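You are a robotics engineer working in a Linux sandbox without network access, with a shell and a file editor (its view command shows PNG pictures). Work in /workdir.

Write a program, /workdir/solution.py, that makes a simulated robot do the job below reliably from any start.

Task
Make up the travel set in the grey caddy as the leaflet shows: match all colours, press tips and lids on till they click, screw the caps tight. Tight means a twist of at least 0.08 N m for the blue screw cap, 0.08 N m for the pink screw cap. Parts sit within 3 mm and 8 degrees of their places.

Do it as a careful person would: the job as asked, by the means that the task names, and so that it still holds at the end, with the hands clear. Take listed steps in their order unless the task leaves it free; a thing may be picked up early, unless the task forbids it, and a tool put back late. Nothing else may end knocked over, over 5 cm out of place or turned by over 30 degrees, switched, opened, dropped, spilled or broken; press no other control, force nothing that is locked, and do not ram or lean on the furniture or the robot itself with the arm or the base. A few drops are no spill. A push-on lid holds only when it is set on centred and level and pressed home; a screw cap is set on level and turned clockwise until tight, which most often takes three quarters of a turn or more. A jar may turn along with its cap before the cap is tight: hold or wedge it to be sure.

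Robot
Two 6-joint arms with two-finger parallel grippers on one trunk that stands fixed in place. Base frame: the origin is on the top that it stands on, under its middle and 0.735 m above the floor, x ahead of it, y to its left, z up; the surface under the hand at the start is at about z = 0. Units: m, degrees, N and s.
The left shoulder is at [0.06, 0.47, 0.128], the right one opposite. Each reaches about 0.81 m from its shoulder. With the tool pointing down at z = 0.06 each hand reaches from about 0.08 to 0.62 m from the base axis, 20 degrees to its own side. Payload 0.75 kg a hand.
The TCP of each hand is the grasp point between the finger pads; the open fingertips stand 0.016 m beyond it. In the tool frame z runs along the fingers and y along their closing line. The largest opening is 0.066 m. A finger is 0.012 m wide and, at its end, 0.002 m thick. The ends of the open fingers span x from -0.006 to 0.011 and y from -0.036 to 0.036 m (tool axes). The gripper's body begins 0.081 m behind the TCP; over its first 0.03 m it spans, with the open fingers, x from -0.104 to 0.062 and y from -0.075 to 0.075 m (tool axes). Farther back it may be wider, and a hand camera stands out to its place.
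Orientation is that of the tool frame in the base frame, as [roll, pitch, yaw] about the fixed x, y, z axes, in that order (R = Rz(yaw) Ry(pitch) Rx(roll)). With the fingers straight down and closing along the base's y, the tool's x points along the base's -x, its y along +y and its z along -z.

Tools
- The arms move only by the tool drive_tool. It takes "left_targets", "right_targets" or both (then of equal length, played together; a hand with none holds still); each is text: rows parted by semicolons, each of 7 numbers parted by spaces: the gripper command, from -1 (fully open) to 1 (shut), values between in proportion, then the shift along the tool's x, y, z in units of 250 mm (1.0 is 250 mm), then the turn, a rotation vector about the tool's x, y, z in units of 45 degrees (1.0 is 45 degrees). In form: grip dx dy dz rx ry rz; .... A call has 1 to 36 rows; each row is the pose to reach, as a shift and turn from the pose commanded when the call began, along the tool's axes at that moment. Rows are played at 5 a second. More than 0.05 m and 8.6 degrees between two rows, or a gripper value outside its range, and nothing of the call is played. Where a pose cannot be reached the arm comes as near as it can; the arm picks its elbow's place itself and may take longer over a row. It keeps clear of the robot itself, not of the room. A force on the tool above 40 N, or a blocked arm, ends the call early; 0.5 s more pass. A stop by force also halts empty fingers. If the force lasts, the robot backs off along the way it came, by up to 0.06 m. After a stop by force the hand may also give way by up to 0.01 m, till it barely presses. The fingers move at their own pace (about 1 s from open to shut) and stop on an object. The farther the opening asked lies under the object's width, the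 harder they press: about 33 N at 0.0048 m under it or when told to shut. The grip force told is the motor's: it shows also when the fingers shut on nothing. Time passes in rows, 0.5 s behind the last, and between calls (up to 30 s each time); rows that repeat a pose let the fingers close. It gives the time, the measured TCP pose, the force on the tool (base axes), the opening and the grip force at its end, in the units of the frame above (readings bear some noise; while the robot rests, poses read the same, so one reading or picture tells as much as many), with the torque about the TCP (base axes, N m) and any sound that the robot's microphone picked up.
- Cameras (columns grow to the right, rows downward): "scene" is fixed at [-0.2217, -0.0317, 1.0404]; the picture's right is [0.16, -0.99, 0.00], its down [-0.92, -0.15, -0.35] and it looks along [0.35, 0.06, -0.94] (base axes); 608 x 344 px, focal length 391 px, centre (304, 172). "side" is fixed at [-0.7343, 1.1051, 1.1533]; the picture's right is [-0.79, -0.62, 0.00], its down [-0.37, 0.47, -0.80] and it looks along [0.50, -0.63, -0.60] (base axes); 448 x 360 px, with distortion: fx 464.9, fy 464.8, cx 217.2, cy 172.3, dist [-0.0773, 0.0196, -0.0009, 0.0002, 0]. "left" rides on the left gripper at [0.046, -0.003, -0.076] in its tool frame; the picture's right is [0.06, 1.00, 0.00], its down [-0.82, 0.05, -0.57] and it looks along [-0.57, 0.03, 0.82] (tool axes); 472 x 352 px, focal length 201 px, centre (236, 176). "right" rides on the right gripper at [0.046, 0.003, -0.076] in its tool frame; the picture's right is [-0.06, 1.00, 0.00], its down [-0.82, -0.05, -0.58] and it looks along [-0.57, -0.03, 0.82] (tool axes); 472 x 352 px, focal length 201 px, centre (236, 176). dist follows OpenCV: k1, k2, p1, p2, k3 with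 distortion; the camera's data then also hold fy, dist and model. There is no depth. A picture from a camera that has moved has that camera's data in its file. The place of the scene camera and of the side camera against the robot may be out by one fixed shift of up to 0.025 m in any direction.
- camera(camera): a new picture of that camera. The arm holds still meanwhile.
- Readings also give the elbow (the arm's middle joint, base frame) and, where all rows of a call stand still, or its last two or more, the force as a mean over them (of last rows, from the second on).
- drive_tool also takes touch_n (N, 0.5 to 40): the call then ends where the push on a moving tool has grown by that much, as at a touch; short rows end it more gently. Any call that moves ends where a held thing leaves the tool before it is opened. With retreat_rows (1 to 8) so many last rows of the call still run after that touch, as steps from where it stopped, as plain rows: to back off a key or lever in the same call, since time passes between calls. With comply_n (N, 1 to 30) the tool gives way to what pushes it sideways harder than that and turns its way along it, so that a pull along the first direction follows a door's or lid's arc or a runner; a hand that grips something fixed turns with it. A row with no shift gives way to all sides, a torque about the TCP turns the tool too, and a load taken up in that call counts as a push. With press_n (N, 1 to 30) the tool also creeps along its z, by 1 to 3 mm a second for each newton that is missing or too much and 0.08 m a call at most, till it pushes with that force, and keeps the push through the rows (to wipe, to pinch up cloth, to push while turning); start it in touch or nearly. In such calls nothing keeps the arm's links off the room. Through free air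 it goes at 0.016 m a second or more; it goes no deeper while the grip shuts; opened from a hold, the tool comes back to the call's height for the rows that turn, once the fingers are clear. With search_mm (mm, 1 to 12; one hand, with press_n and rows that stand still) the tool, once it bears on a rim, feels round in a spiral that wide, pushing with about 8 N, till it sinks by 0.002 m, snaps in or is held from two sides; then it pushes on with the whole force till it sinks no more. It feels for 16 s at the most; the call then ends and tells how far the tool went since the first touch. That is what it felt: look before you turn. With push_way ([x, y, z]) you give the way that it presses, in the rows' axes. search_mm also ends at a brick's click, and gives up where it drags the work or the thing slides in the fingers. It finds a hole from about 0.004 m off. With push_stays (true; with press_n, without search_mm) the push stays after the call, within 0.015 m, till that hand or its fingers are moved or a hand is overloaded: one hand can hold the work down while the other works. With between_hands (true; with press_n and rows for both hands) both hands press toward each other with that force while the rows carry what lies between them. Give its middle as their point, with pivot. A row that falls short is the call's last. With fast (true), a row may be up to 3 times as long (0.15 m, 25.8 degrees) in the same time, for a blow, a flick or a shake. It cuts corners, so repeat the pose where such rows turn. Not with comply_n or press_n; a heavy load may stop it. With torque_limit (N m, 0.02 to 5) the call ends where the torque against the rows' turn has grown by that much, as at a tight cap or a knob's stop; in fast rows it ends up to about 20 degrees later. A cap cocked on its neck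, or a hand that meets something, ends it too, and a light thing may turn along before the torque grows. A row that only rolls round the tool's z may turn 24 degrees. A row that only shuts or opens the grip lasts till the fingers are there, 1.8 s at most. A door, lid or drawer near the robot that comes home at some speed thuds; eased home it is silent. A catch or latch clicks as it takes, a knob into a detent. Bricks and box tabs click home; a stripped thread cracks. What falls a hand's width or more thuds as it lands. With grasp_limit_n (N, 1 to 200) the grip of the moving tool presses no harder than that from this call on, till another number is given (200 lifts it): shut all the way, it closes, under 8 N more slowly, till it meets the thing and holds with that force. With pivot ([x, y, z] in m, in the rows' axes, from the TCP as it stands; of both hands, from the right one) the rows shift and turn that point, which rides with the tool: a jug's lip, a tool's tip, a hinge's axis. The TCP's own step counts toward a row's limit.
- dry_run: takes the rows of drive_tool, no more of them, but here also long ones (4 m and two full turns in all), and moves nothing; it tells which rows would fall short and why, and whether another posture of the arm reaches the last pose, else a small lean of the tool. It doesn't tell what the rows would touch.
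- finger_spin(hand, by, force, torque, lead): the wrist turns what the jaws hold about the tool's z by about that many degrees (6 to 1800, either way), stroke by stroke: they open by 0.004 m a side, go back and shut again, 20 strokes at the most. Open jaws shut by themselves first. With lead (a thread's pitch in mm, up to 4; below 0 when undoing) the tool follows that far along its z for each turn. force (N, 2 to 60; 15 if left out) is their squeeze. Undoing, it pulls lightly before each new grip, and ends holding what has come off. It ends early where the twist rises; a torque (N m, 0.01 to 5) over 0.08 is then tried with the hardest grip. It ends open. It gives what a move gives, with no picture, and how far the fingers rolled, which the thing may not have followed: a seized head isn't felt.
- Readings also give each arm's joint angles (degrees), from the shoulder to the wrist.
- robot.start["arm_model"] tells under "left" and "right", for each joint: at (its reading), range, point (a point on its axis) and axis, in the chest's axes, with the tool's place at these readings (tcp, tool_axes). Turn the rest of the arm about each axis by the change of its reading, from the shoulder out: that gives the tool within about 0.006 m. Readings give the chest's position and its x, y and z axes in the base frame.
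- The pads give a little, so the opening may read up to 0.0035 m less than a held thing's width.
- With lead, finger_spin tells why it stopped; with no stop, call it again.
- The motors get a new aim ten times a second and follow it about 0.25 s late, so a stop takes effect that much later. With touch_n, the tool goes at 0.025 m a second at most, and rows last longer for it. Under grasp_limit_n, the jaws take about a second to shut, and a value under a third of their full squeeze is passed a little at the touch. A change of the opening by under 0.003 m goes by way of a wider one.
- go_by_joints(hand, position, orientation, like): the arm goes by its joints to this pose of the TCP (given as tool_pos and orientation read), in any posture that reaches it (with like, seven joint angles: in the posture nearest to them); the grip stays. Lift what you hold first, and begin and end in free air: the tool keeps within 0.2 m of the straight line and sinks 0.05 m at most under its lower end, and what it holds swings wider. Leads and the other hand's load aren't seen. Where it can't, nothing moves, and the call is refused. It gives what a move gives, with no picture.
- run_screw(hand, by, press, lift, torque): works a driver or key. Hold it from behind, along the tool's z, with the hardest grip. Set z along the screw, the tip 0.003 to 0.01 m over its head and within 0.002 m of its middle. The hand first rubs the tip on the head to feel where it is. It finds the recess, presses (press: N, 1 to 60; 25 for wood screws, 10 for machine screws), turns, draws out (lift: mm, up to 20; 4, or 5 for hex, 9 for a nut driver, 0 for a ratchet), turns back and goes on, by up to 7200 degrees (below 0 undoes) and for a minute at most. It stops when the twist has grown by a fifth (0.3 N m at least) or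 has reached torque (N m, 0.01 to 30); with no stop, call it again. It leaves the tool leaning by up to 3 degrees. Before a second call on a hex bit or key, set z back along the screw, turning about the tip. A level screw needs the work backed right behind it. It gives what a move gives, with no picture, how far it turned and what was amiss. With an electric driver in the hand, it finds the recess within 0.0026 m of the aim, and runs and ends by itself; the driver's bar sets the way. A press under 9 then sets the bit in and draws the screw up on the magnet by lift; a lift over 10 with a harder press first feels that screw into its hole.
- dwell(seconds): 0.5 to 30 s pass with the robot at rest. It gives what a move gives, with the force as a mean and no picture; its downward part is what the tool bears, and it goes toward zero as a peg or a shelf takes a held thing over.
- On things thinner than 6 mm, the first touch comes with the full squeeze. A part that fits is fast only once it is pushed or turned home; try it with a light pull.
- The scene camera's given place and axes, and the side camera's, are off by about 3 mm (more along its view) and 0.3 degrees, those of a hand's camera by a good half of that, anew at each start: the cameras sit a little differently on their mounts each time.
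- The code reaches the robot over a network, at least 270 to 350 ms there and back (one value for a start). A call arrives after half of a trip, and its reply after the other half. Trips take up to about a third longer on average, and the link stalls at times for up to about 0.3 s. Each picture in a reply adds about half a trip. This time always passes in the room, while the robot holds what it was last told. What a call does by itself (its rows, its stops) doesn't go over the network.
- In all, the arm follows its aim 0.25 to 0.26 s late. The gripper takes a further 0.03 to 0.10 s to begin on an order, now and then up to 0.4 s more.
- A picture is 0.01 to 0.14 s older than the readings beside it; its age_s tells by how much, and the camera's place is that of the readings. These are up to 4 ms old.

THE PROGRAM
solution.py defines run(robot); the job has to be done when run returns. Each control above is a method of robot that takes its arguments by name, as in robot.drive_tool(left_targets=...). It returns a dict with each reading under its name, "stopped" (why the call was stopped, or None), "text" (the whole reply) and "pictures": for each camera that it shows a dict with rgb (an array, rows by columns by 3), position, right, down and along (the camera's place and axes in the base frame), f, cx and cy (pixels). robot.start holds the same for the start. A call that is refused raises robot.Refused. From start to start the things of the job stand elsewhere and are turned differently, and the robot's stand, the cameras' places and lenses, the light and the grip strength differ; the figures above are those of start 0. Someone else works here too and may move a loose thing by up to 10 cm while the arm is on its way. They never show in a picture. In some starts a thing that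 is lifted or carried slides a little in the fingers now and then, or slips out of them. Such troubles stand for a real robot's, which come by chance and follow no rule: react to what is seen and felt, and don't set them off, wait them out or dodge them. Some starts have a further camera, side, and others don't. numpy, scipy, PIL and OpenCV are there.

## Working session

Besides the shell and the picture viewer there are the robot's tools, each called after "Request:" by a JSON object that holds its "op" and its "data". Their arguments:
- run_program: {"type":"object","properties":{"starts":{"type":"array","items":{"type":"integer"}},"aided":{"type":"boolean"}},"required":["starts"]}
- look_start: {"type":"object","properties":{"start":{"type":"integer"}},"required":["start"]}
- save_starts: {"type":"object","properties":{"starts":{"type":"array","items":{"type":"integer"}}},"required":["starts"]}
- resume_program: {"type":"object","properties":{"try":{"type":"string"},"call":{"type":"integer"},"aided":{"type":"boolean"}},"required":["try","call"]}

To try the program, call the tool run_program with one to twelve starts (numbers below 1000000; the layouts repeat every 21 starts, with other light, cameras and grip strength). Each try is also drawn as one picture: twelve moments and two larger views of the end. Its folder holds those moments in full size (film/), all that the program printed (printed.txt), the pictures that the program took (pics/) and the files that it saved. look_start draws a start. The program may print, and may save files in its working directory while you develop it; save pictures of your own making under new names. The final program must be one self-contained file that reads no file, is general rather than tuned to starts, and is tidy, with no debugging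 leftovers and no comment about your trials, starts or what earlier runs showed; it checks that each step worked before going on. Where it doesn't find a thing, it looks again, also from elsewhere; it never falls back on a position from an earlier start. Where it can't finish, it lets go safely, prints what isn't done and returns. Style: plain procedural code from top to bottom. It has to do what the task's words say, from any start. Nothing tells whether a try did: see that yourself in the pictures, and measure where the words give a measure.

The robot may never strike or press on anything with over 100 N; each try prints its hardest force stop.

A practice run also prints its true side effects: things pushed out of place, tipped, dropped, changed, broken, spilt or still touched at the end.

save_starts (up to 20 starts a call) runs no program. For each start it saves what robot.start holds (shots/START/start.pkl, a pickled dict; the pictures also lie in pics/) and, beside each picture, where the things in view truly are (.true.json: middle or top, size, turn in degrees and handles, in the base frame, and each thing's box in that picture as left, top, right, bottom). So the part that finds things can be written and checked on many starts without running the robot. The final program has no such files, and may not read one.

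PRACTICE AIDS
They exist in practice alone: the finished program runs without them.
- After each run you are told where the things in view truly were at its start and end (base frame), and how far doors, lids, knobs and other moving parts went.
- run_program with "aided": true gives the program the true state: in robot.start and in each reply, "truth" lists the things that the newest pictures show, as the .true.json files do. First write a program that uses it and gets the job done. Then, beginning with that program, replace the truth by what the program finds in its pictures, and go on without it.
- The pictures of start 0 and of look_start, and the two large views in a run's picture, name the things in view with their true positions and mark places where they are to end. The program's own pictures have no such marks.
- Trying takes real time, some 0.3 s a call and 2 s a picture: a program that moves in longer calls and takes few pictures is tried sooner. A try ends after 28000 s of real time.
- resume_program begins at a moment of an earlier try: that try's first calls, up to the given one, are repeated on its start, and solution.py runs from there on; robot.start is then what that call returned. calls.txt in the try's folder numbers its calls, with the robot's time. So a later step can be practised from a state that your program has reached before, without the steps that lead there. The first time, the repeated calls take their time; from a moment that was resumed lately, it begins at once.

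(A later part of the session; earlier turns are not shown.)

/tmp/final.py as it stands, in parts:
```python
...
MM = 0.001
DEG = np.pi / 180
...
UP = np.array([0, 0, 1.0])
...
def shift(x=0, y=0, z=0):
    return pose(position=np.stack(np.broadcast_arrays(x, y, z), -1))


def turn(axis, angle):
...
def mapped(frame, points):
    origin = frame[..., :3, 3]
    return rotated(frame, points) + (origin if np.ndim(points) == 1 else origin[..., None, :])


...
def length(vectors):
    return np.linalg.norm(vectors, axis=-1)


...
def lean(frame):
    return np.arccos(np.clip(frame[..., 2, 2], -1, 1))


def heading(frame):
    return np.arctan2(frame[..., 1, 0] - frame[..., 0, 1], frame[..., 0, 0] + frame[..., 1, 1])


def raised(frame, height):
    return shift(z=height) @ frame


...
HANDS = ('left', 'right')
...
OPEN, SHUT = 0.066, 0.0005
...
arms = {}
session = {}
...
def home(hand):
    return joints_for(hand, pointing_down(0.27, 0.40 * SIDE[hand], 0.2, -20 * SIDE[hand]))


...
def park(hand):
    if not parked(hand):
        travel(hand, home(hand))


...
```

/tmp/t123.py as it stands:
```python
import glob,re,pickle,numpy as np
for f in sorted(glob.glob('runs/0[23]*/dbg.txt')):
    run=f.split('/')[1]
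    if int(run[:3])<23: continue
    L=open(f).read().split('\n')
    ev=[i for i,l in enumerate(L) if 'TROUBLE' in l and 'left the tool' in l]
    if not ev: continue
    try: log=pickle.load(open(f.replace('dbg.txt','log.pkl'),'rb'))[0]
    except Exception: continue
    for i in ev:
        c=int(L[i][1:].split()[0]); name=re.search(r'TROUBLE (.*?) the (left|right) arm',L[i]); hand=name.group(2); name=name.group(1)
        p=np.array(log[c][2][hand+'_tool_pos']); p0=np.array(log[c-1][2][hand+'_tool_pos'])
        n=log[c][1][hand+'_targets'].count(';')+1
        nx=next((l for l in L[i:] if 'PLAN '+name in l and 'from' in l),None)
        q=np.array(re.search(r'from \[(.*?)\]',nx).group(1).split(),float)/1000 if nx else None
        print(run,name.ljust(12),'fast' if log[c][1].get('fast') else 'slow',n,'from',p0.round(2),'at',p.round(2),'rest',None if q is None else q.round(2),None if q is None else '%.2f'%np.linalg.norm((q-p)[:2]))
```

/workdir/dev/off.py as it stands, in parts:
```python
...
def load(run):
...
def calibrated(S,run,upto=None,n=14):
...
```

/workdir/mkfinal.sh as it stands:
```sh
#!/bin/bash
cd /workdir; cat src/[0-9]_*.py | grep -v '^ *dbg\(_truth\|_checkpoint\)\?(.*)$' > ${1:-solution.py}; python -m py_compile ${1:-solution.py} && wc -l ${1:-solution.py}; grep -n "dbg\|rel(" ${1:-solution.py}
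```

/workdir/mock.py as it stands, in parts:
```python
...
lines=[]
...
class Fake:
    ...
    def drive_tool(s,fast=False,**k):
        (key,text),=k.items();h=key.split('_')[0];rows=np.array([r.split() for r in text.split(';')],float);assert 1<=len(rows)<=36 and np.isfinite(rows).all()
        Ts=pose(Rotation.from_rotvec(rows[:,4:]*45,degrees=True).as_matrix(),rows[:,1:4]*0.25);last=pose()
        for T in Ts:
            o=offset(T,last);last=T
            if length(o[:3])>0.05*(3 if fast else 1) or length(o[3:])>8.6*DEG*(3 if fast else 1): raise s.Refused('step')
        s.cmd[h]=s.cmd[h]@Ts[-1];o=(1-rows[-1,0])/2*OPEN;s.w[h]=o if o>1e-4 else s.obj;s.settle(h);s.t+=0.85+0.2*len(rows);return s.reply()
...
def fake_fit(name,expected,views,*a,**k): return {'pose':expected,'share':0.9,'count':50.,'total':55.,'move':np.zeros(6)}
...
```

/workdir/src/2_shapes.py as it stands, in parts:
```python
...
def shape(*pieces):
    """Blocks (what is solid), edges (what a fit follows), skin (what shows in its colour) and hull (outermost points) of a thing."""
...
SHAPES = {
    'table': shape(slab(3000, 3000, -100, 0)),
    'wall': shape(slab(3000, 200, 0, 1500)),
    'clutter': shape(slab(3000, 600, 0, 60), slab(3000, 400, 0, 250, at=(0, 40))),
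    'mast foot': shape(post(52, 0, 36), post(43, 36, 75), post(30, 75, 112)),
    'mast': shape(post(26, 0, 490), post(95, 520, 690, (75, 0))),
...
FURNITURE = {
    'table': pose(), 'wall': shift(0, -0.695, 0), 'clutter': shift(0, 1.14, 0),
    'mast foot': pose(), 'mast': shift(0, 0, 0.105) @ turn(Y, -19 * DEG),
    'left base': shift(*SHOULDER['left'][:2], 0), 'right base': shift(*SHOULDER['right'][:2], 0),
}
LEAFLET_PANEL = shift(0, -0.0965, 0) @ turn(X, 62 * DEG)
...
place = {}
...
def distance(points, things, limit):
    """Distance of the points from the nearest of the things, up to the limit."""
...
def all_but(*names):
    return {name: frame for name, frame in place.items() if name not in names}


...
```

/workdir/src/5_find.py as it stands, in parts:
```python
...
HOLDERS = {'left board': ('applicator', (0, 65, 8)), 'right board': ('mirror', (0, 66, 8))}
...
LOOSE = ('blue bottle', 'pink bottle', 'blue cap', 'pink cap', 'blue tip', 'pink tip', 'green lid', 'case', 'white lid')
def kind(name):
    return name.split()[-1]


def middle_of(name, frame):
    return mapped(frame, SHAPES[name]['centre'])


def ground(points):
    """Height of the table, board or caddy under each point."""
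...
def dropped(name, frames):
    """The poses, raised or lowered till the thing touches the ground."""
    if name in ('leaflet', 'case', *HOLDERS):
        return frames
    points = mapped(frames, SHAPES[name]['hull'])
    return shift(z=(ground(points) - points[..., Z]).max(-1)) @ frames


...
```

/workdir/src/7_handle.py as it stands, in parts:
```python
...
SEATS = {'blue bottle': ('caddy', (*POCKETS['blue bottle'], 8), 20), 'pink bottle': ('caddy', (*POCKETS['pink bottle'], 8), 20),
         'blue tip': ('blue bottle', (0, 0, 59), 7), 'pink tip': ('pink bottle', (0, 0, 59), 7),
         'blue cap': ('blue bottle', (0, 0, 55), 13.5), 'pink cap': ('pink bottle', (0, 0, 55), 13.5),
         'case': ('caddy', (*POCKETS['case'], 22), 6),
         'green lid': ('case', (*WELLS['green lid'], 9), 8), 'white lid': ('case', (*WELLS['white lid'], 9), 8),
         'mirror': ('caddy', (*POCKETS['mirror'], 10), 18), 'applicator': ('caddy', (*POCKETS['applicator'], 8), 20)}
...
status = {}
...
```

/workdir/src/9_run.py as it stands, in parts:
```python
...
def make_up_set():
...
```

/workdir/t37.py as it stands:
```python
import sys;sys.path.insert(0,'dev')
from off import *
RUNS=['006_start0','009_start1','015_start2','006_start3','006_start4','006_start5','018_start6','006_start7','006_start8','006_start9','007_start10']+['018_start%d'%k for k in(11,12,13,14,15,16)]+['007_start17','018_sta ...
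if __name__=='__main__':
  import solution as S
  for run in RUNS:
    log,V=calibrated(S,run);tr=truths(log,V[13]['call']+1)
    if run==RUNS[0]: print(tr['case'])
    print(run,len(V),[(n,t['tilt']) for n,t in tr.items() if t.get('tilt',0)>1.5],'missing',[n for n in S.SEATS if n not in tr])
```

```bash
cd /workdir; sed -i "s/p0=np.array(log\[c-1\]\[2\]\[hand+'_tool_pos'\])/p0=np.array(next(log[k][2][hand+'_tool_pos'] for k in range(c-1,-1,-1) if hand+'_tool_pos' in log[k][2]))/" /tmp/t123.py; python /tmp/t123.py | cut -c1-130
```

```text
023_start13 blue bottle  fast 19 from [0.27 0.23 0.07] at [0.34 0.37 0.15] rest [0.23 0.31 0.02] 0.13
023_start13 pink bottle  fast 10 from [0.13 0.36 0.08] at [0.18 0.13 0.18] rest [0.18 0.35 0.01] 0.22
023_start13 pink bottle  fast 23 from [0.37 0.43 0.05] at [0.3  0.33 0.24] rest None None
023_start13 applicator   fast 8 from [0.21 0.23 0.08] at [ 0.14 -0.03  0.15] rest [0.2  0.09 0.01] 0.13
023_start17 case         fast 15 from [ 0.01 -0.15  0.06] at [ 0.09 -0.08  0.18] rest [-0.02 -0.08  0.01] 0.11
023_start8 blue cap     fast 12 from [0.18 0.32 0.06] at [ 0.15 -0.08  0.14] rest [0.23 0.06 0.02] 0.16
023_start8 pink cap     slow 4 from [ 0.15 -0.03  0.09] at [ 0.15 -0.03  0.09] rest None None
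025_start45 mirror       slow 4 from [ 0.28 -0.41  0.02] at [ 0.28 -0.41  0.05] rest [ 0.28 -0.39  0.  ] 0.01
026_start100 blue bottle  fast 8 from [0.18 0.14 0.08] at [0.18 0.03 0.14] rest [0.18 0.17 0.02] 0.14
026_start101 blue cap     fast 13 from [-0.05  0.33  0.06] at [0.18 0.02 0.14] rest [0.13 0.06 0.01] 0.07
026_start111 applicator   fast 11 from [0.19 0.28 0.09] at [0.16 0.07 0.16] rest [0.17 0.2  0.04] 0.13
029_start45 blue cap     slow 4 from [ 0.17 -0.1   0.09] at [ 0.17 -0.1   0.08] rest None None
029_start51 blue bottle  fast 29 from [ 0.31 -0.33  0.04] at [ 0.3  -0.31  0.24] rest [ 0.28 -0.42  0.01] 0.11
029_start51 applicator   fast 18 from [0.21 0.23 0.08] at [0.16 0.15 0.11] rest [0.14 0.12 0.01] 0.04
030_start112 blue tip     fast 12 from [0.19 0.05 0.05] at [0.29 0.27 0.11] rest [0.29 0.22 0.01] 0.05
030_start112 blue tip     slow 4 from [0.18 0.02 0.1 ] at [0.17 0.03 0.08] rest None None
030_start123 pink bottle  fast 17 from [0.06 0.22 0.09] at [0.09 0.05 0.15] rest [-0.07  0.04  0.02] 0.16
035_start124 pink bottle  fast 13 from [ 0.23 -0.11  0.07] at [ 0.21 -0.07  0.15] rest [ 0.23 -0.1   0.03] 0.03
035_start124 blue tip     fast 17 from [-0.    0.25  0.06] at [0.05 0.16 0.12] rest [0.   0.24 0.01] 0.10
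035_start128 pink bottle  fast 10 from [0.05 0.23 0.08] at [ 0.14 -0.03  0.15] rest [0.02 0.2  0.02] 0.26
035_start130 blue tip     fast 12 from [0.02 0.26 0.06] at [0.15 0.02 0.14] rest [0.12 0.08 0.01] 0.06
035_start133 pink tip     fast 21 from [ 0.24 -0.    0.06] at [ 0.2  -0.02  0.13] rest [ 0.22 -0.02  0.01] 0.02
035_start133 pink cap     fast 22 from [0.36 0.36 0.05] at [0.33 0.33 0.17] rest [0.23 0.3  0.01] 0.10
035_start133 green lid    fast 25 from [-0.01 -0.11  0.05] at [ 0.07 -0.12  0.12] rest [ 0.05 -0.18  0.02] 0.07
035_start143 applicator   fast 11 from [0.21 0.18 0.08] at [0.19 0.01 0.16] rest [0.24 0.09 0.02] 0.10
036_start148 pink tip     slow 1 from [-0.04  0.35  0.02] at [-0.04  0.35  0.02] rest [-0.03  0.36  0.01] 0.01
036_start149 blue tip     fast 9 from [ 0.23 -0.04  0.06] at [0.16 0.02 0.14] rest [ 0.01 -0.1   0.01] 0.19
037_start162 blue tip     fast 12 from [0.09 0.33 0.06] at [0.17 0.04 0.14] rest [0.13 0.13 0.02] 0.10
037_start164 blue tip     fast 4 from [0.34 0.37 0.12] at [0.33 0.37 0.05] rest [0.19 0.39 0.01] 0.14
037_start164 pink cap     fast 12 from [0.   0.17 0.05] at [ 0.14 -0.01  0.15] rest [0.07 0.11 0.02] 0.14
037_start166 blue cap     fast 20 from [0.14 0.31 0.05] at [0.09 0.23 0.09] rest None None
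039_start175 blue tip     fast 3 from [0.18 0.01 0.15] at [0.18 0.01 0.12] rest [0.28 0.03 0.01] 0.10
039_start178 case         fast 15 from [ 0.07 -0.14  0.07] at [ 0.07 -0.15  0.07] rest [ 0.08 -0.12  0.02] 0.02
```

```bash
cd /workdir; cat mock.py | head -80; ls *.py | tr '\n' ' '; grep -l "default_rng\|random" t*.py | tr '\n' ' '
```

```text
"Runs the job logic on a perfect stand-in robot with stubbed vision."
from t37 import *
import solution as S
from solution import *
import os,traceback
VERB=os.environ.get('V')
lines=[]
S.dbg=(lambda *a:print(*a)) if VERB else (lambda *a: lines.append(a) if a and a[0] in('TROUBLE','PLAN','SCREW','  while putting back:') else 0)
class Fake:
    class Refused(Exception): pass
    def __init__(s): s.q={h:arms[h]['q'].copy() for h in HANDS};s.cmd={h:forward(h,resting_aim(h,s.q[h],0)) for h in HANDS};s.w={h:OPEN for h in HANDS};s.t=0;s.obj=0;s.text='';s.turned=0;s.twist=0.05;s.calls=0
    def reply(s):
        r={'stopped':None,'text':s.text};s.text='';s.calls+=1
        for h in HANDS:
            T=forward(h,s.q[h]);r.update({h+'_tool_pos':T[:3,3],h+'_orientation':Rotation.from_matrix(T[:3,:3]).as_euler('xyz',degrees=True),h+'_joint angles':np.insert(s.q[h]/DEG,2,0),h+'_grip_width':s.w[h],h+'_ft_force':np.zeros(3),h+'_torque':np.array([0,0,s.twist])})
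        return r
    def settle(s,h):
        a=backward(h,s.cmd[h]);q=a.copy();b=arms[h]['bias'];arms[h]['bias']=np.zeros(6)
        for _ in range(3): q=q+a-resting_aim(h,q,0)
        arms[h]['bias']=b;old=s.q[h];q=q-np.clip(q-old,-FRICTION_BAND,FRICTION_BAND)
        n=arms[h]['part']
        if n and status[n]!='done':
            T=tool_pose(h,q)@arms[h]['hold']
            if SEATS[n][0] in place and length((T-seat_of(n))[:2,3])<0.012:
                floor=seat_of(n)[2,3]+(max(0,6.5*MM*(1-s.turned/720)) if kind(n)=='cap' else 0)
                if T[2,3]<floor:
                    if kind(n) in('tip','lid') and floor-T[2,3]>0.004: s.text='heard: snap'
                    q=joints_for(h,raised(T,floor-T[2,3])@inverse(arms[h]['hold']))
                if kind(n)=='cap': s.turned+=abs(q[5]-old[5])/DEG*(status[n]=='started');s.twist=0.2 if s.turned>720 else 0.05
            if kind(n)!='cap' or status[n]=='loose': s.turned=0;s.twist=0.05
        s.q[h]=q
    def go_by_joints(s,hand,position,like,orientation):
        s.cmd[hand]=pose(Rotation.from_euler('xyz',orientation,degrees=True).as_matrix(),position);s.settle(hand);s.t+=2;return s.reply()
    def drive_tool(s,fast=False,**k):
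        (key,text),=k.items();h=key.split('_')[0];rows=np.array([r.split() for r in text.split(';')],float);assert 1<=len(rows)<=36 and np.isfinite(rows).all()
        Ts=pose(Rotation.from_rotvec(rows[:,4:]*45,degrees=True).as_matrix(),rows[:,1:4]*0.25);last=pose()
        for T in Ts:
            o=offset(T,last);last=T
            if length(o[:3])>0.05*(3 if fast else 1) or length(o[3:])>8.6*DEG*(3 if fast else 1): raise s.Refused('step')
        s.cmd[h]=s.cmd[h]@Ts[-1];o=(1-rows[-1,0])/2*OPEN;s.w[h]=o if o>1e-4 else s.obj;s.settle(h);s.t+=0.85+0.2*len(rows);return s.reply()
def fake_look(hand):
    session['robot'].t+=0.5;session['looks']=session.get('looks',0)+1
    return {'hand':hand,'tool':tool_pose(hand),'camera':tool_pose(hand)@arms[hand]['mount']}
real_fit=S.fit
def fake_fit(name,expected,views,*a,**k): return {'pose':expected,'share':0.9,'count':50.,'total':55.,'move':np.zeros(6)}
real_shut=S.shut_on
def shut(name,plan): session['robot'].obj=(plan['pinch'][3]-1.3)*MM;real_shut(name,plan)
real_plan=S.plan_path
def pp(hand,start,goal,opening):
    r=real_plan(hand,start,goal,opening)
    if r is None and os.environ.get('WHY'):
        pickle.dump((place,arms,hand,start,goal,opening),open('/tmp/why_%d.pkl'%k,'wb')) if not os.path.exists('/tmp/why_%d.pkl'%k) else 0
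        load,things=load_of(hand),all_but(arms[hand]['part'])
        print('WHY',[f.name+':%d'%f.lineno for f in traceback.extract_stack()[-5:-1]],'start',tool_pose(hand,start)[:3,3]*1000,'goal',tool_pose(hand,goal)[:3,3]*1000,goal/DEG,'open',opening)
        for nm,q in(('start',start),('goal',goal)):
            print('  ',nm,{n:round(1000*clearance(hand,q,opening,{n:f},load)[0],1) for n,f in things.items() if clearance(hand,q,opening,{n:f},load)[0]<0.015},'self',1000*self_clearance(hand,q,opening,arms[other_hand(hand)]['q']))
    return r
S.plan_path=pp
real={n:getattr(S,n) for n in('look','fit','evidence','coverage','shut_on','ring_tones')}
for k in map(int,sys.argv[1:]):
    for n,f in real.items(): setattr(S,n,f)
    log,V=calibrated(S,RUNS[k],40);place.update(pickle.load(open('v/place_%d.pkl'%k,'rb')));status.update(dict.fromkeys(SEATS,'loose'))
    S.ring_tones=lambda v,f,r,t:(np.zeros((len(r),3)),0);S.mirror_by_corners=lambda v,e,t:e;S.look=fake_look;S.fit=fake_fit;S.evidence=lambda *a:0;S.coverage=lambda n,f,*a:(-length(f[...,:3,3]-place[n][:3,3]),np.ones(f.shape[:-2]));S.shut_on=shut
    for h in HANDS: arms[h].update(q=home(h),sure=False)
    R=session['robot']=Fake();lines.clear();t0=time.time()
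    try:
        S.make_up_set()
        for h in HANDS: park(h)
    except Exception: traceback.print_exc()
    print(k,'sim %.0f s, %d calls, %d looks, cpu %.0f'%(R.t,R.calls,session['looks'],time.time()-t0),[n for n in status if status[n]!='done'],[l[1:] for l in lines if l[0] not in('PLAN','SCREW')],[l[2::2] for l in lines if l[0]=='SCREW'],flush=True)
crop.py mock.py mont.py solution.py t1.py t10.py t100.py t101.py t102.py t103.py t104.py t105.py t106.py t107.py t108.py t109.py t11.py t110.py t111.py t112.py t113.py t114.py t115.py t116.py t12.py t13.py t14.py t15.py t16.py t17.py t18.py t19.py t2.py t20.py t21.py t22.py t23.py t24.py t25.py t26.py t27.py t28.py t29.py t3.py t30.py t31.py t32.py t33.py t34.py t35.py t36.py t37.py t38.py t39.py t4.py t40.py t41.py t42.py t43.py t44.py t45.py t46.py t47.py t5.py t50.py t51.py t52.py t53.py t54.py t55.py t56.py t57.py t58.py t59.py t6.py t60.py t61.py t62.py t63.py t64.py t65.py t66.py t67.py t68.py t69.py t7.py t70.py t71.py t72.py t73.py t74.py t75.py t76.py t77.py t78.py t79.py t8.py t80.py t81.py t82.py t83.py t84.py t85.py t86.py t87.py t88.py t89.py t9.py t90.py t91.py t92.py t93.py t94.py t95.py t96.py t97.py t98.py t99.py truth.py tt.py t100.py t12.py t88.py 
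```

```bash
cd /workdir; cat > /tmp/t124.py <<'EOF'
import json,glob,numpy as np
rows={}
for k in range(21):
    fs=glob.glob(f'shots/{k}/pics/*.true.json')
    d={}
    for f in fs:
        j=json.load(open(f))
        for t in (j if isinstance(j,list) else j.get('things',j.get('truth',[]))): d[t['name']]=t
    if not d: continue
    g=lambda n:(np.round(d[n]['centre'][:2],3).tolist(),round(d[n]['yaw'])) if n in d else None
    print(k,g('travel caddy'),g('travel set leaflet'),g('first travel set parts board'),g('second travel set parts board'))
EOF
python /tmp/t124.py
```

```text
0 ([0.13, -0.046], -90) ([0.391, -0.043], -85) ([0.126, 0.167], -83) ([0.14, -0.245], -90)
1 ([0.14, -0.04], -90) ([0.382, -0.03], -91) ([0.14, 0.175], -90) ([0.149, -0.284], -79)
2 ([0.137, -0.044], -84) ([0.359, -0.035], -90) ([0.14, 0.175], -90) ([0.14, -0.245], -90)
3 ([0.188, -0.048], 102) ([0.37, -0.04], -90) ([0.14, 0.175], -90) ([0.14, -0.245], -90)
4 ([0.123, -0.036], -98) ([0.387, -0.044], -88) ([0.14, 0.175], -90) ([0.146, -0.266], -91)
5 ([0.15, -0.051], -90) ([0.391, -0.017], -93) ([0.14, 0.175], -90) ([0.149, -0.249], -89)
6 ([0.14, 0.06], -90) ([0.377, 0.057], -91) ([0.123, 0.298], -99) ([0.14, -0.189], -97)
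7 ([0.132, -0.044], -94) ([0.39, 0.005], -92) ([0.14, 0.175], -90) ([0.14, -0.245], -90)
8 ([0.165, -0.034], 78) ([0.383, 0.014], -86) ([0.14, 0.175], -90) ([0.14, -0.245], -90)
9 ([0.148, 0.012], -108) None ([0.14, 0.225], -90) None
10 ([0.12, 0.022], -84) ([0.392, 0.043], -92) ([0.14, 0.225], -90) ([0.14, -0.195], -90)
11 ([0.127, -0.051], -95) ([0.364, 0.018], -91) ([0.14, 0.175], -90) ([0.14, -0.245], -90)
12 ([0.15, -0.043], -90) ([0.383, -0.023], -89) ([0.116, 0.172], -88) ([0.14, -0.245], -90)
13 ([0.137, 0.0], -85) ([0.374, 0.036], -90) ([0.14, 0.225], -90) None
14 ([0.167, -0.08], 1) ([0.386, -0.005], -86) ([0.14, 0.175], -90) ([0.141, -0.239], -91)
15 ([0.141, -0.028], -92) ([0.367, -0.04], -92) ([0.14, 0.175], -90) ([0.14, -0.245], -90)
16 ([0.158, -0.056], -89) ([0.371, -0.01], -90) ([0.14, 0.175], -90) ([0.14, -0.245], -90)
17 ([0.151, -0.042], -90) ([0.387, 0.016], -89) ([0.14, 0.175], -90) ([0.14, -0.245], -90)
18 ([0.136, -0.046], -88) ([0.382, -0.035], -88) ([0.14, 0.175], -90) ([0.144, -0.251], -91)
19 ([0.138, -0.053], -91) ([0.392, 0.029], -86) ([0.132, 0.17], -93) ([0.14, -0.245], -90)
```

```bash
cd /workdir; head -c 1500 t88.py; echo; echo ------; head -c 1500 t100.py; echo -----; cat t37.py | head -30; ./build.sh dev/rec.py dev/aid.py >/dev/null; export OMP_NUM_THREADS=1 OPENBLAS_NUM_THREADS=1; time python mock.py 0
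```

```text
import sys,time;sys.path.insert(0,'dev')
from snap import *
import solution as S
from solution import *
S.dbg=lambda *a:0
np.set_printoptions(precision=1,suppress=True)
run='023_start13';v=at(S,run,922);rng=np.random.default_rng(int(sys.argv[1]))
t0=time.time();p=plan_path('right',arms['right']['q'],home('right'),OPEN);print(p and np.array(p)/DEG,time.time()-t0)
for h in HANDS: arms[h]['q']=home(h)
Q={h:[home(h)] for h in HANDS}
for pt in SEARCH_GRID:
    o=viewpoints(pt,[])
    for k in rng.choice(len(o),min(len(o),4),replace=False): Q[o[k][0]].append(o[k][1])
res=[]
for h in HANDS:
    for _ in range(40):
        a,b=rng.choice(len(Q[h]),2,replace=False);b=0 if _%2 else b
        t0=time.time();p=plan_path(h,Q[h][a],Q[h][b],OPEN);res.append((len(p) if p else 0,time.time()-t0))
        if not p or len(p)>5: print(h,Q[h][a]/DEG,Q[h][b]/DEG,res[-1])
res=np.array(res);print(np.bincount(res[:,0].astype(int)),res[:,1].max())
v=at(S,run,99);status['blue bottle']='loose';print({k:v for k,v in plan_for('blue bottle').items()})
v=at(S,run,474);v=at(S,run,470);print(middle_of('applicator',place['applicator'])/MM,plan_for('applicator'))

------
import sys,time;sys.path.insert(0,'dev')
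from snap import *
import solution as S
from solution import *
S.dbg=lambda *a:0
rng=np.random.default_rng(int(sys.argv[1]))
runs=['026_start%d'%k for k in (100,102,103,105,107,108,109,110,20)]
for name in sys.argv[3:]:
  for i in range(int(sys.argv[2])):
    run=runs[rng.integers(len(runs))];looks(run);import snap;sn=snap._cache[run][1]
    c=[c for c in sorted(sn) if any(a['part']==name for a in sn[c][2].values())][0]
    c=max(k for k in sn if k<c-8);v=at(S,run,c);C=S.place['caddy']
    while True:
        tilt=rng.choice(RESTS[kind(name)][0][-2 if kind(name) in('tip',) else 1 if kind(name) in('cap','bottle') else 0:][:1 if kind(name)!='lid' else 3])
        side=rng.integers(4);n=rotated(C@turn(Z,side*np.pi/2),[1,0,0])*[1,1,0];t=np.cross(UP,n);h=(0.085,0.052)
        yaw=heading(C)+side*np.pi/2+rng.choice([0,np.pi])+rng.normal(0,0.15)+(np.pi/2 if rng.random()<0.25 else 0)
        f=shift(*C[:3,3]+n*(h[side%2]+0.05)+t*rng.uniform(-1,1)*h[1-side%2])@turn(Z,yaw)@turn(X,tilt*DEG)@shift(*-SHAPES[name]['centre'])
        H=mapped(f,SHAPES[name]['hull']);f=shift(*-n*(((H-C[:3,3])@n).min()-h[side%2]-0.0005)-UP*H[:,Z].min())@f
        if distance(mapped(f,SHAPES[name]['hull'])+0.001*UP,all_but(name),0.01).min()>-0.0005: break
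    S.place[name]=f;out=[];t0=time.time()
    for k in range(4):
        p=plan_for(name);q=plan_shove(name,p['effort']-6 if p else np.inf);out.append('%s'%('-' if not p else '%.1f/%.1f'%(p['effort'],p['cost'])))
     -----
import sys;sys.path.insert(0,'dev')
from off import *
RUNS=['006_start0','009_start1','015_start2','006_start3','006_start4','006_start5','018_start6','006_start7','006_start8','006_start9','007_start10']+['018_start%d'%k for k in(11,12,13,14,15,16)]+['007_start17','018_start18','018_start19']
if __name__=='__main__':
  import solution as S
  for run in RUNS:
    log,V=calibrated(S,run);tr=truths(log,V[13]['call']+1)
    if run==RUNS[0]: print(tr['case'])
    print(run,len(V),[(n,t['tilt']) for n,t in tr.items() if t.get('tilt',0)>1.5],'missing',[n for n in S.SEATS if n not in tr])
0 sim 12 s, 5 calls, 4 looks, cpu 1 ['blue bottle', 'pink bottle', 'blue tip', 'pink tip', 'blue cap', 'pink cap', 'case', 'green lid', 'white lid', 'mirror', 'applicator'] [] []Traceback (most recent call last):
  File "/workdir/mock.py", line 67, in <module>
    S.make_up_set()
    ~~~~~~~~~~~~~^^
  File "/workdir/solution.py", line 2441, in make_up_set
    work_on(name, attempt in (2, 4, 7))
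    ~~~~~~~^^^^^^^^^^^^^^^^^^^^^^^^^^^^
  File "/workdir/solution.py", line 2407, in work_on
    deliver(name)
    ~~~~~~~^^^^^^
  File "/workdir/solution.py", line 2166, in deliver
    grip(name, plan)
    ~~~~^^^^^^^^^^^^
  File "/workdir/solution.py", line 1918, in grip
    shut_on(name, plan)
    ~~~~~~~^^^^^^^^^^^^
  File "/workdir/mock.py", line 47, in shut
    def shut(name,plan): session['robot'].obj=(plan['pinch'][3]-1.3)*MM;real_shut(name,plan)
                                                                        ~~~~~~~~~^^^^^^^^^^^
  File "/workdir/solution.py", line 1869, in shut_on
    squeeze(hand, name)
    ~~~~~~~^^^^^^^^^^^^
  File "/workdir/solution.py", line 1861, in squeeze
    play(hand, [arms[hand]['aim']], 0.0, grasp_limit_n=force)
    ~~~~^^^^^^^^^^^^^^^^^^^^^^^^^^^^^^^^^^^^^^^^^^^^^^^^^^^^^
  File "/workdir/solution.py", line 474, in play
    reply = note(session['robot'].drive_tool(**{hand + '_targets': as_rows(hand, arm['aim'], batch, arm['opening'])}, fast=fast, **options))
                 ~~~~~~~~~~~~~~~~~~~~~~~~~~~^^^^^^^^^^^^^^^^^^^^^^^^^^^^^^^^^^^^^^^^^^^^^^^^^^^^^^^^^^^^^^^^^^^^^^^^^^^^^^^^^^^^^^^^^^^^^^^
  File "/workdir/mock.py", line 35, in drive_tool
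    (key,text),=k.items();h=key.split('_')[0];rows=np.array([r.split() for r in text.split(';')],float);assert 1<=len(rows)<=36 and np.isfinite(rows).all()
    ^^^^^^^^^^^
ValueError: too many values to unpack (expected 1)

real	0m1.868s
user	0m1.435s
sys	0m0.196s
```

```bash
cd /workdir; python - <<'EOF'
s=open('mock.py').read()
s=s.replace("def drive_tool(s,fast=False,**k):","def drive_tool(s,fast=False,grasp_limit_n=0,**k):")
open('mock.py','w').write(s)
head=s[:s.index("real={n:getattr")]
tail='''
def layout(rng):
    for n in list(place):
        if n not in FURNITURE: del place[n]
    def clear(n,f,gap):
        pts=mapped(f,SHAPES[n]['centre']+SHAPES[n]['half']*np.mgrid[-1:1:25j,-1:1:25j,-0.5:0.9:2j].reshape(3,-1).T) if n in('caddy',*HOLDERS) else mapped(f,SHAPES[n]['hull'])+0.001*UP
        return distance(pts,all_but('table'),0.05).min()>gap
    while True:
        for n in ('leaflet','caddy',*HOLDERS): place.pop(n,None)
        dy=rng.choice([0,0,0,0.05,0.1])
        place['leaflet']=shift(rng.uniform(0.355,0.395),rng.uniform(-0.045,0.03)+dy/2,0)@turn(Z,rng.uniform(-94,-83)*DEG)@LEAFLET_PANEL
        ok=True
        for n,f in (('caddy',shift(rng.uniform(0.118,0.19),rng.uniform(-0.08,-0.02)+dy,0)@turn(Z,(rng.choice([-90,-90,90,0,180])+rng.uniform(-20,20))*DEG)),
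                    ('left board',shift(0.14+rng.uniform(-0.025,0.01),0.175+dy+rng.uniform(-0.01,0.03),0)@turn(Z,(-90+rng.uniform(-10,10))*DEG)),
                    ('right board',shift(0.14+rng.uniform(0,0.012),-0.245+dy/2+rng.uniform(-0.04,0.005),0)@turn(Z,(-90+rng.uniform(-10,10))*DEG))):
            ok=ok and clear(n,f,0.008);place[n]=f
        if ok: break
    for b,(n,spot) in HOLDERS.items(): place[n]=place[b]@shift(*np.array(spot)*MM)
    for n in LOOSE:
        left=kind(n) in('bottle','cap','tip')
        while True:
            p=[rng.uniform(-0.06,0.31),rng.uniform(-0.12,0.4)+dy/2] if left else [rng.uniform(-0.06,0.4),rng.uniform(-0.38,0.07)]
            tilt={'bottle':90,'cap':90,'tip':104}.get(kind(n),0)*(rng.random()<0.22)
            f=dropped(n,shift(*p,0)@turn(Z,rng.uniform(0,7))@turn(X,tilt*DEG)@shift(*-SHAPES[n]['centre']*[1,1,0]))
            g=ground(mapped(f,SHAPES[n]['hull']))
            if n=='case': f=raised(f,g.max())
            if np.ptp(g)==0 and g.max()<0.02 and clear(n,raised(f,0.0105-g.max()),0.008*0+0.002) and distance(mapped(f,SHAPES[n]['hull']),{k:v for k,v in all_but('table').items() if k not in HOLDERS},0.05).min()>0.012: break
        place[n]=f
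log,V=calibrated(S,RUNS[0],40)
S.ring_tones=lambda v,f,r,t:(np.zeros((len(r),3)),0);S.mirror_by_corners=lambda v,e,t:e;S.look=fake_look;S.fit=fake_fit;S.evidence=lambda *a:0;S.coverage=lambda n,f,*a:(-length(f[...,:3,3]-place[n][:3,3]),np.ones(f.shape[:-2]));S.shut_on=shut
S.locate=lambda n,v:{'pose':place[n],'share':.9,'filled':.9,'count':50,'views':len(v)};S.locate_holder=lambda *a:False
S.fit_loose=lambda n,e,*a,**k:fake_fit(n,e,0)
for k in range(int(sys.argv[1]),int(sys.argv[2])):
    layout(np.random.default_rng(k));status.update(dict.fromkeys(SEATS,'loose'))
    session.update(work='caddy',tried=[],moved=[],offered=set(),fast=set(),astray=False,vain={n:[] for n in SEATS},looks=0)
    c=place['caddy'];c0=(np.round(c[:2,3]/MM).tolist(),round(heading(c)/DEG))
    for h in HANDS: arms[h].update(q=home(h),sure=False,part=None,opening=OPEN,width=OPEN)
    R=session['robot']=Fake();lines.clear();t0=time.time()
    try:
        S.make_up_set()
        for h in HANDS: park(h)
    except Exception: traceback.print_exc()
    import collections
    print(k,c0,'sim %.0f cpu %.0f'%(R.t,time.time()-t0),'moved',len(session['moved']),'LEFT' if any(v!='done' for v in status.values()) else '',[n for n in status if status[n]!='done'],dict(collections.Counter(str(l[-1]) for l in lines if l[0] not in('PLAN','SCREW'))),flush=True)
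'''
open('mock2.py','w').write(head+tail)
EOF
export OMP_NUM_THREADS=1 OPENBLAS_NUM_THREADS=1; time python mock2.py 0 3
```

```text
0 ([157.0, -62.0], -93) sim 618 cpu 20 moved 0  [] {}
1 ([140.0, -55.0], 103) sim 704 cpu 38 moved 1  [] {}
2 ([167.0, -7.0], -13) sim 691 cpu 49 moved 1  [] {}
real	1m47.636s
user	1m43.585s
sys	0m2.791s
```

```bash
cd /workdir; export OMP_NUM_THREADS=1 OPENBLAS_NUM_THREADS=1; (timeout 1700 python mock2.py 3 45 > /tmp/m_a.txt 2>&1 &) ; timeout 1700 python mock2.py 45 90 > /tmp/m_b.txt 2>&1; cat /tmp/m_a.txt /tmp/m_b.txt | grep -v "^[a-z ]*:" | grep -v "\[\] {}" | cut -c1-330; cat /tmp/m_a.txt /tmp/m_b.txt | grep -c "sim"
```

```text
Still running in the background as job /tmp/bash_jobs.1000/e1f5336be625 (pid 17183).
```

```bash
cd /workdir; cat /tmp/m_a.txt /tmp/m_b.txt | grep -v "^[a-z ]*:" | grep -v "\[\] {}" | cut -c1-400; cat /tmp/m_a.txt /tmp/m_b.txt | grep -c "sim"
```

```text
5 ([153.0, -39.0], 162) sim 668 cpu 28 moved 0  [] {'the left arm cannot reach there': 1}
9 ([169.0, -62.0], -170) sim 657 cpu 23 moved 0  [] {'the left arm cannot reach there': 1}
14 ([165.0, 28.0], -8) sim 551 cpu 67 moved 0 LEFT ['blue tip', 'blue cap'] {'no hand can take the blue tip': 14}
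31 ([180.0, 11.0], 83) sim 545 cpu 156 moved 8 LEFT ['pink cap'] {'there is no free way for the left arm': 8}
63 ([132.0, -70.0], 85) sim 605 cpu 98 moved 0 LEFT ['pink cap'] {'no hand can take the pink cap': 14}
73 ([143.0, -56.0], -94) sim 579 cpu 129 moved 1 LEFT ['pink tip', 'pink cap'] {'no hand can take the pink tip': 14}
66
```

```bash
cd /workdir; export OMP_NUM_THREADS=1 OPENBLAS_NUM_THREADS=1; python - <<'EOF'
s=open('mock2.py').read()
open('mk.py','w').write(s[:s.index("for k in range(int(sys.argv[1])")]+'''
def setup(k):
    layout(np.random.default_rng(k));status.update(dict.fromkeys(SEATS,'loose'))
    session.update(work='caddy',tried=[],moved=[],offered=set(),fast=set(),astray=False,vain={n:[] for n in SEATS},looks=0)
    for h in HANDS: arms[h].update(q=home(h),sure=False,part=None,opening=OPEN,width=OPEN)
    session['robot']=Fake();lines.clear()
def plan_view(name=None):
    xs=np.arange(0.5,-0.15,-0.002);ys=np.arange(0.55,-0.55,-0.002);im=np.full((len(xs),len(ys),3),255,np.uint8)
    for z in (0.004,0.013,0.05,0.15):
        P=np.stack(np.broadcast_arrays(xs[:,None],ys[None],z),-1)
        for n,f in place.items():
            if n=='table': continue
            col={'blue':(255,80,0),'pink':(200,100,255),'green':(0,180,0),'white':(0,200,200)}.get(n.split()[0],(int(220-z*900),)*3)
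            im[distance(P,{n:f},0.001)<0]=col
    if name:
        p=middle_of(name,place[name]);cv2.circle(im,(int((0.55-p[1])/0.002),int((0.5-p[0])/0.002)),16,(0,0,255),1)
    return im
''')
EOF
cat > t125.py <<'EOF'
from mk import *
ims=[]
for k,n in ((14,'blue tip'),(31,'pink cap'),(63,'pink cap'),(73,'pink tip')):
    setup(k);print(k,n,middle_of(n,place[n])/MM,lean(place[n])/DEG,place[n][:3,2]);ims.append(plan_view(n))
cv2.imwrite('v/a.png',np.vstack([np.hstack(ims[:2]),np.hstack(ims[2:])]))
EOF
python t125.py
```

```text
14 blue tip [-30.18 382.35   6.46] 104.0 [ 0.83 -0.5  -0.24]
31 pink cap [-50.84 379.59  15.35] 0.0 [0. 0. 1.]
63 pink cap [-50.7  391.    15.35] 0.0 [0. 0. 1.]
73 pink tip [-54.49 386.02  12.  ] 0.0 [0. 0. 1.]
```

View /workdir/v/a.png

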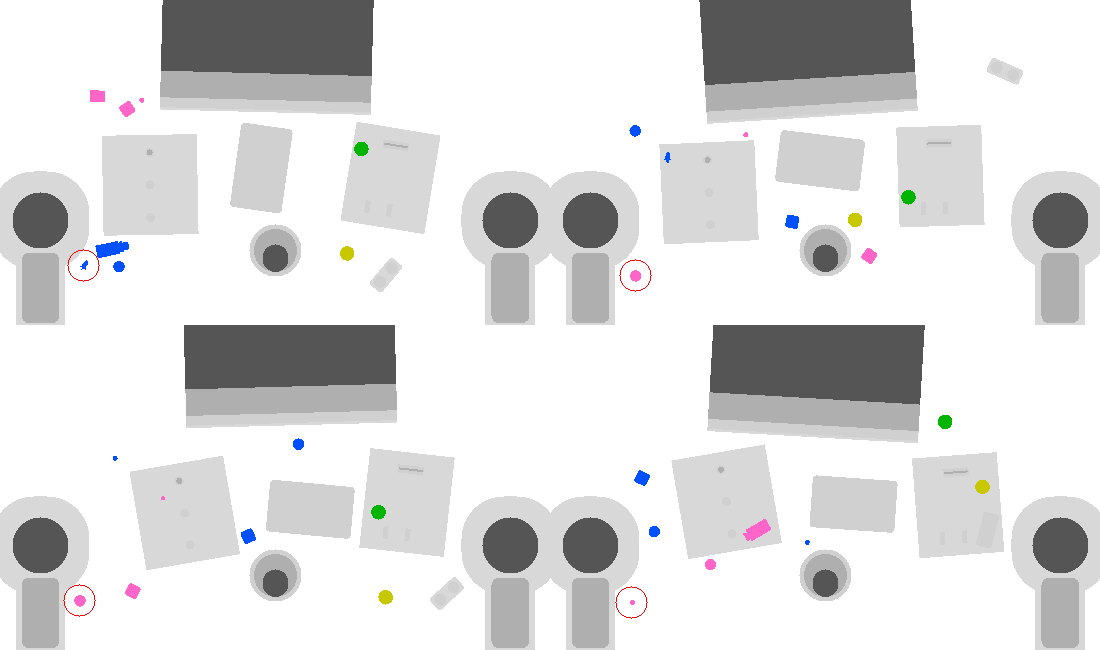

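```bash
cd /workdir; export OMP_NUM_THREADS=1 OPENBLAS_NUM_THREADS=1; cat /tmp/m_a.txt /tmp/m_b.txt | grep -v "^[a-z ]*:" | grep -v "\[\] {}" | cut -c1-300 | tail -n +1 | grep -v "^14 \|^31 \|^63 \|^73 "; cat /tmp/m_a.txt /tmp/m_b.txt | grep -c "sim"; cat > t126.py <<'EOF'
from mk import *
real_play=S.play
def pl(hand,aims,*a,**k):
    try: return real_play(hand,aims,*a,**k)
    except Trouble as t:
        print(t,session['work'],[f.name+':%d'%f.lineno for f in traceback.extract_stack()[-6:-1]],arms[hand]['q']/DEG,aims[-1]/DEG);raise
S.play=pl
for k in map(int,sys.argv[1:]):
    setup(k);S.make_up_set()
EOF
python t126.py 5 9
```

```text
5 ([153.0, -39.0], 162) sim 668 cpu 28 moved 0  [] {'the left arm cannot reach there': 1}
9 ([169.0, -62.0], -170) sim 657 cpu 23 moved 0  [] {'the left arm cannot reach there': 1}
70
the left arm cannot reach there blue cap ['work_on:2409', 'screw:2251', 'let_go:1929', 'glide:633', 'follow:621'] [75.61 51.39 34.53 -0.61 96.73 27.97] [nan nan nan nan nan nan]
blue cap: the left arm cannot reach there
the left arm cannot reach there pink cap ['work_on:2409', 'screw:2251', 'let_go:1929', 'glide:633', 'follow:621'] [78.2  51.59 34.14 -0.61 96.9  27.98] [nan nan nan nan nan nan]
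pink cap: the left arm cannot reach there
```

```bash
cd /workdir && ./mkfinal.sh && cmp solution.py runs/040_start187/solution.py && echo SAME; wc -l solution.py; grep -n -i -E "open\(|dbg|pickle|truth|start [0-9]|trial|imwrite|\.save\(" solution.py | head -20
```

```text
2418 solution.py
2418 solution.py
933:    for trial in sorted(quick, key=lambda trial: -trial['count'])[:3]:
934:        trial = fit('caddy', trial['pose'], [view], (20, 20, 20, 8, 8, 8), reaches=(5, 3, 3, 2, 1.5), things={})
935:        if trial['share'] > least and trial['count'] > (best['count'] if best else 70):
936:            best = trial
1221:        trials = [fit(name, frame, views, (4, 4, 2, 6, 6, 8), about, reaches=(4, 3, 2, 1.5)) for frame in dropped(name, tipped)]
1222:        trials = [trial for trial in trials if may_lean(name, trial['pose'], flat=True)]
1223:        found = max([found] + trials, key=lambda trial: trial['count'] * trial['share'])
1241:        trials = [fit(name, other, near[:4], (2, 2, 2, 8, 8, 8), frame @ ring, reaches=(5, 4, 2), things={}) for other in spun]
1242:        return [trial['pose'] for trial in sorted(trials, key=lambda trial: -trial['share'])[:2]]
1263:    trials = [fit(board, frame, views, (15, 15, 1, 0.2, 0.2, 8), reaches=(14, 10, 6, 4, 2)) for frame in frames]
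1264:    trials += [fit(board, place[board], views, (5, 5, 1, 0.2, 0.2, 3), reaches=(6, 4, 2))] if board in place else []
1265:    if not trials:
1267:    best = max(trials, key=lambda trial: trial['count'])
1287:        best = max([best, *map(fitted, turned)], key=lambda trial: trial['count'])
1580:    def merit(trial):
1581:        return (trial['share'] - 0.4) * trial['count']
1584:    trials = [fitted(before, riders)]
1585:    if trials[0]['share'] < 0.65 or trials[0]['count'] < 70:
1586:        trials += [fitted(shift(x * MM, y * MM) @ before, seated) for x, y in ((0, 0), (4, 0), (-4, 0), (0, 4), (0, -4))]
1587:        afar = max(trial['share'] for trial in trials) < 0.65 and caddy_in(view, least=0.35)
```

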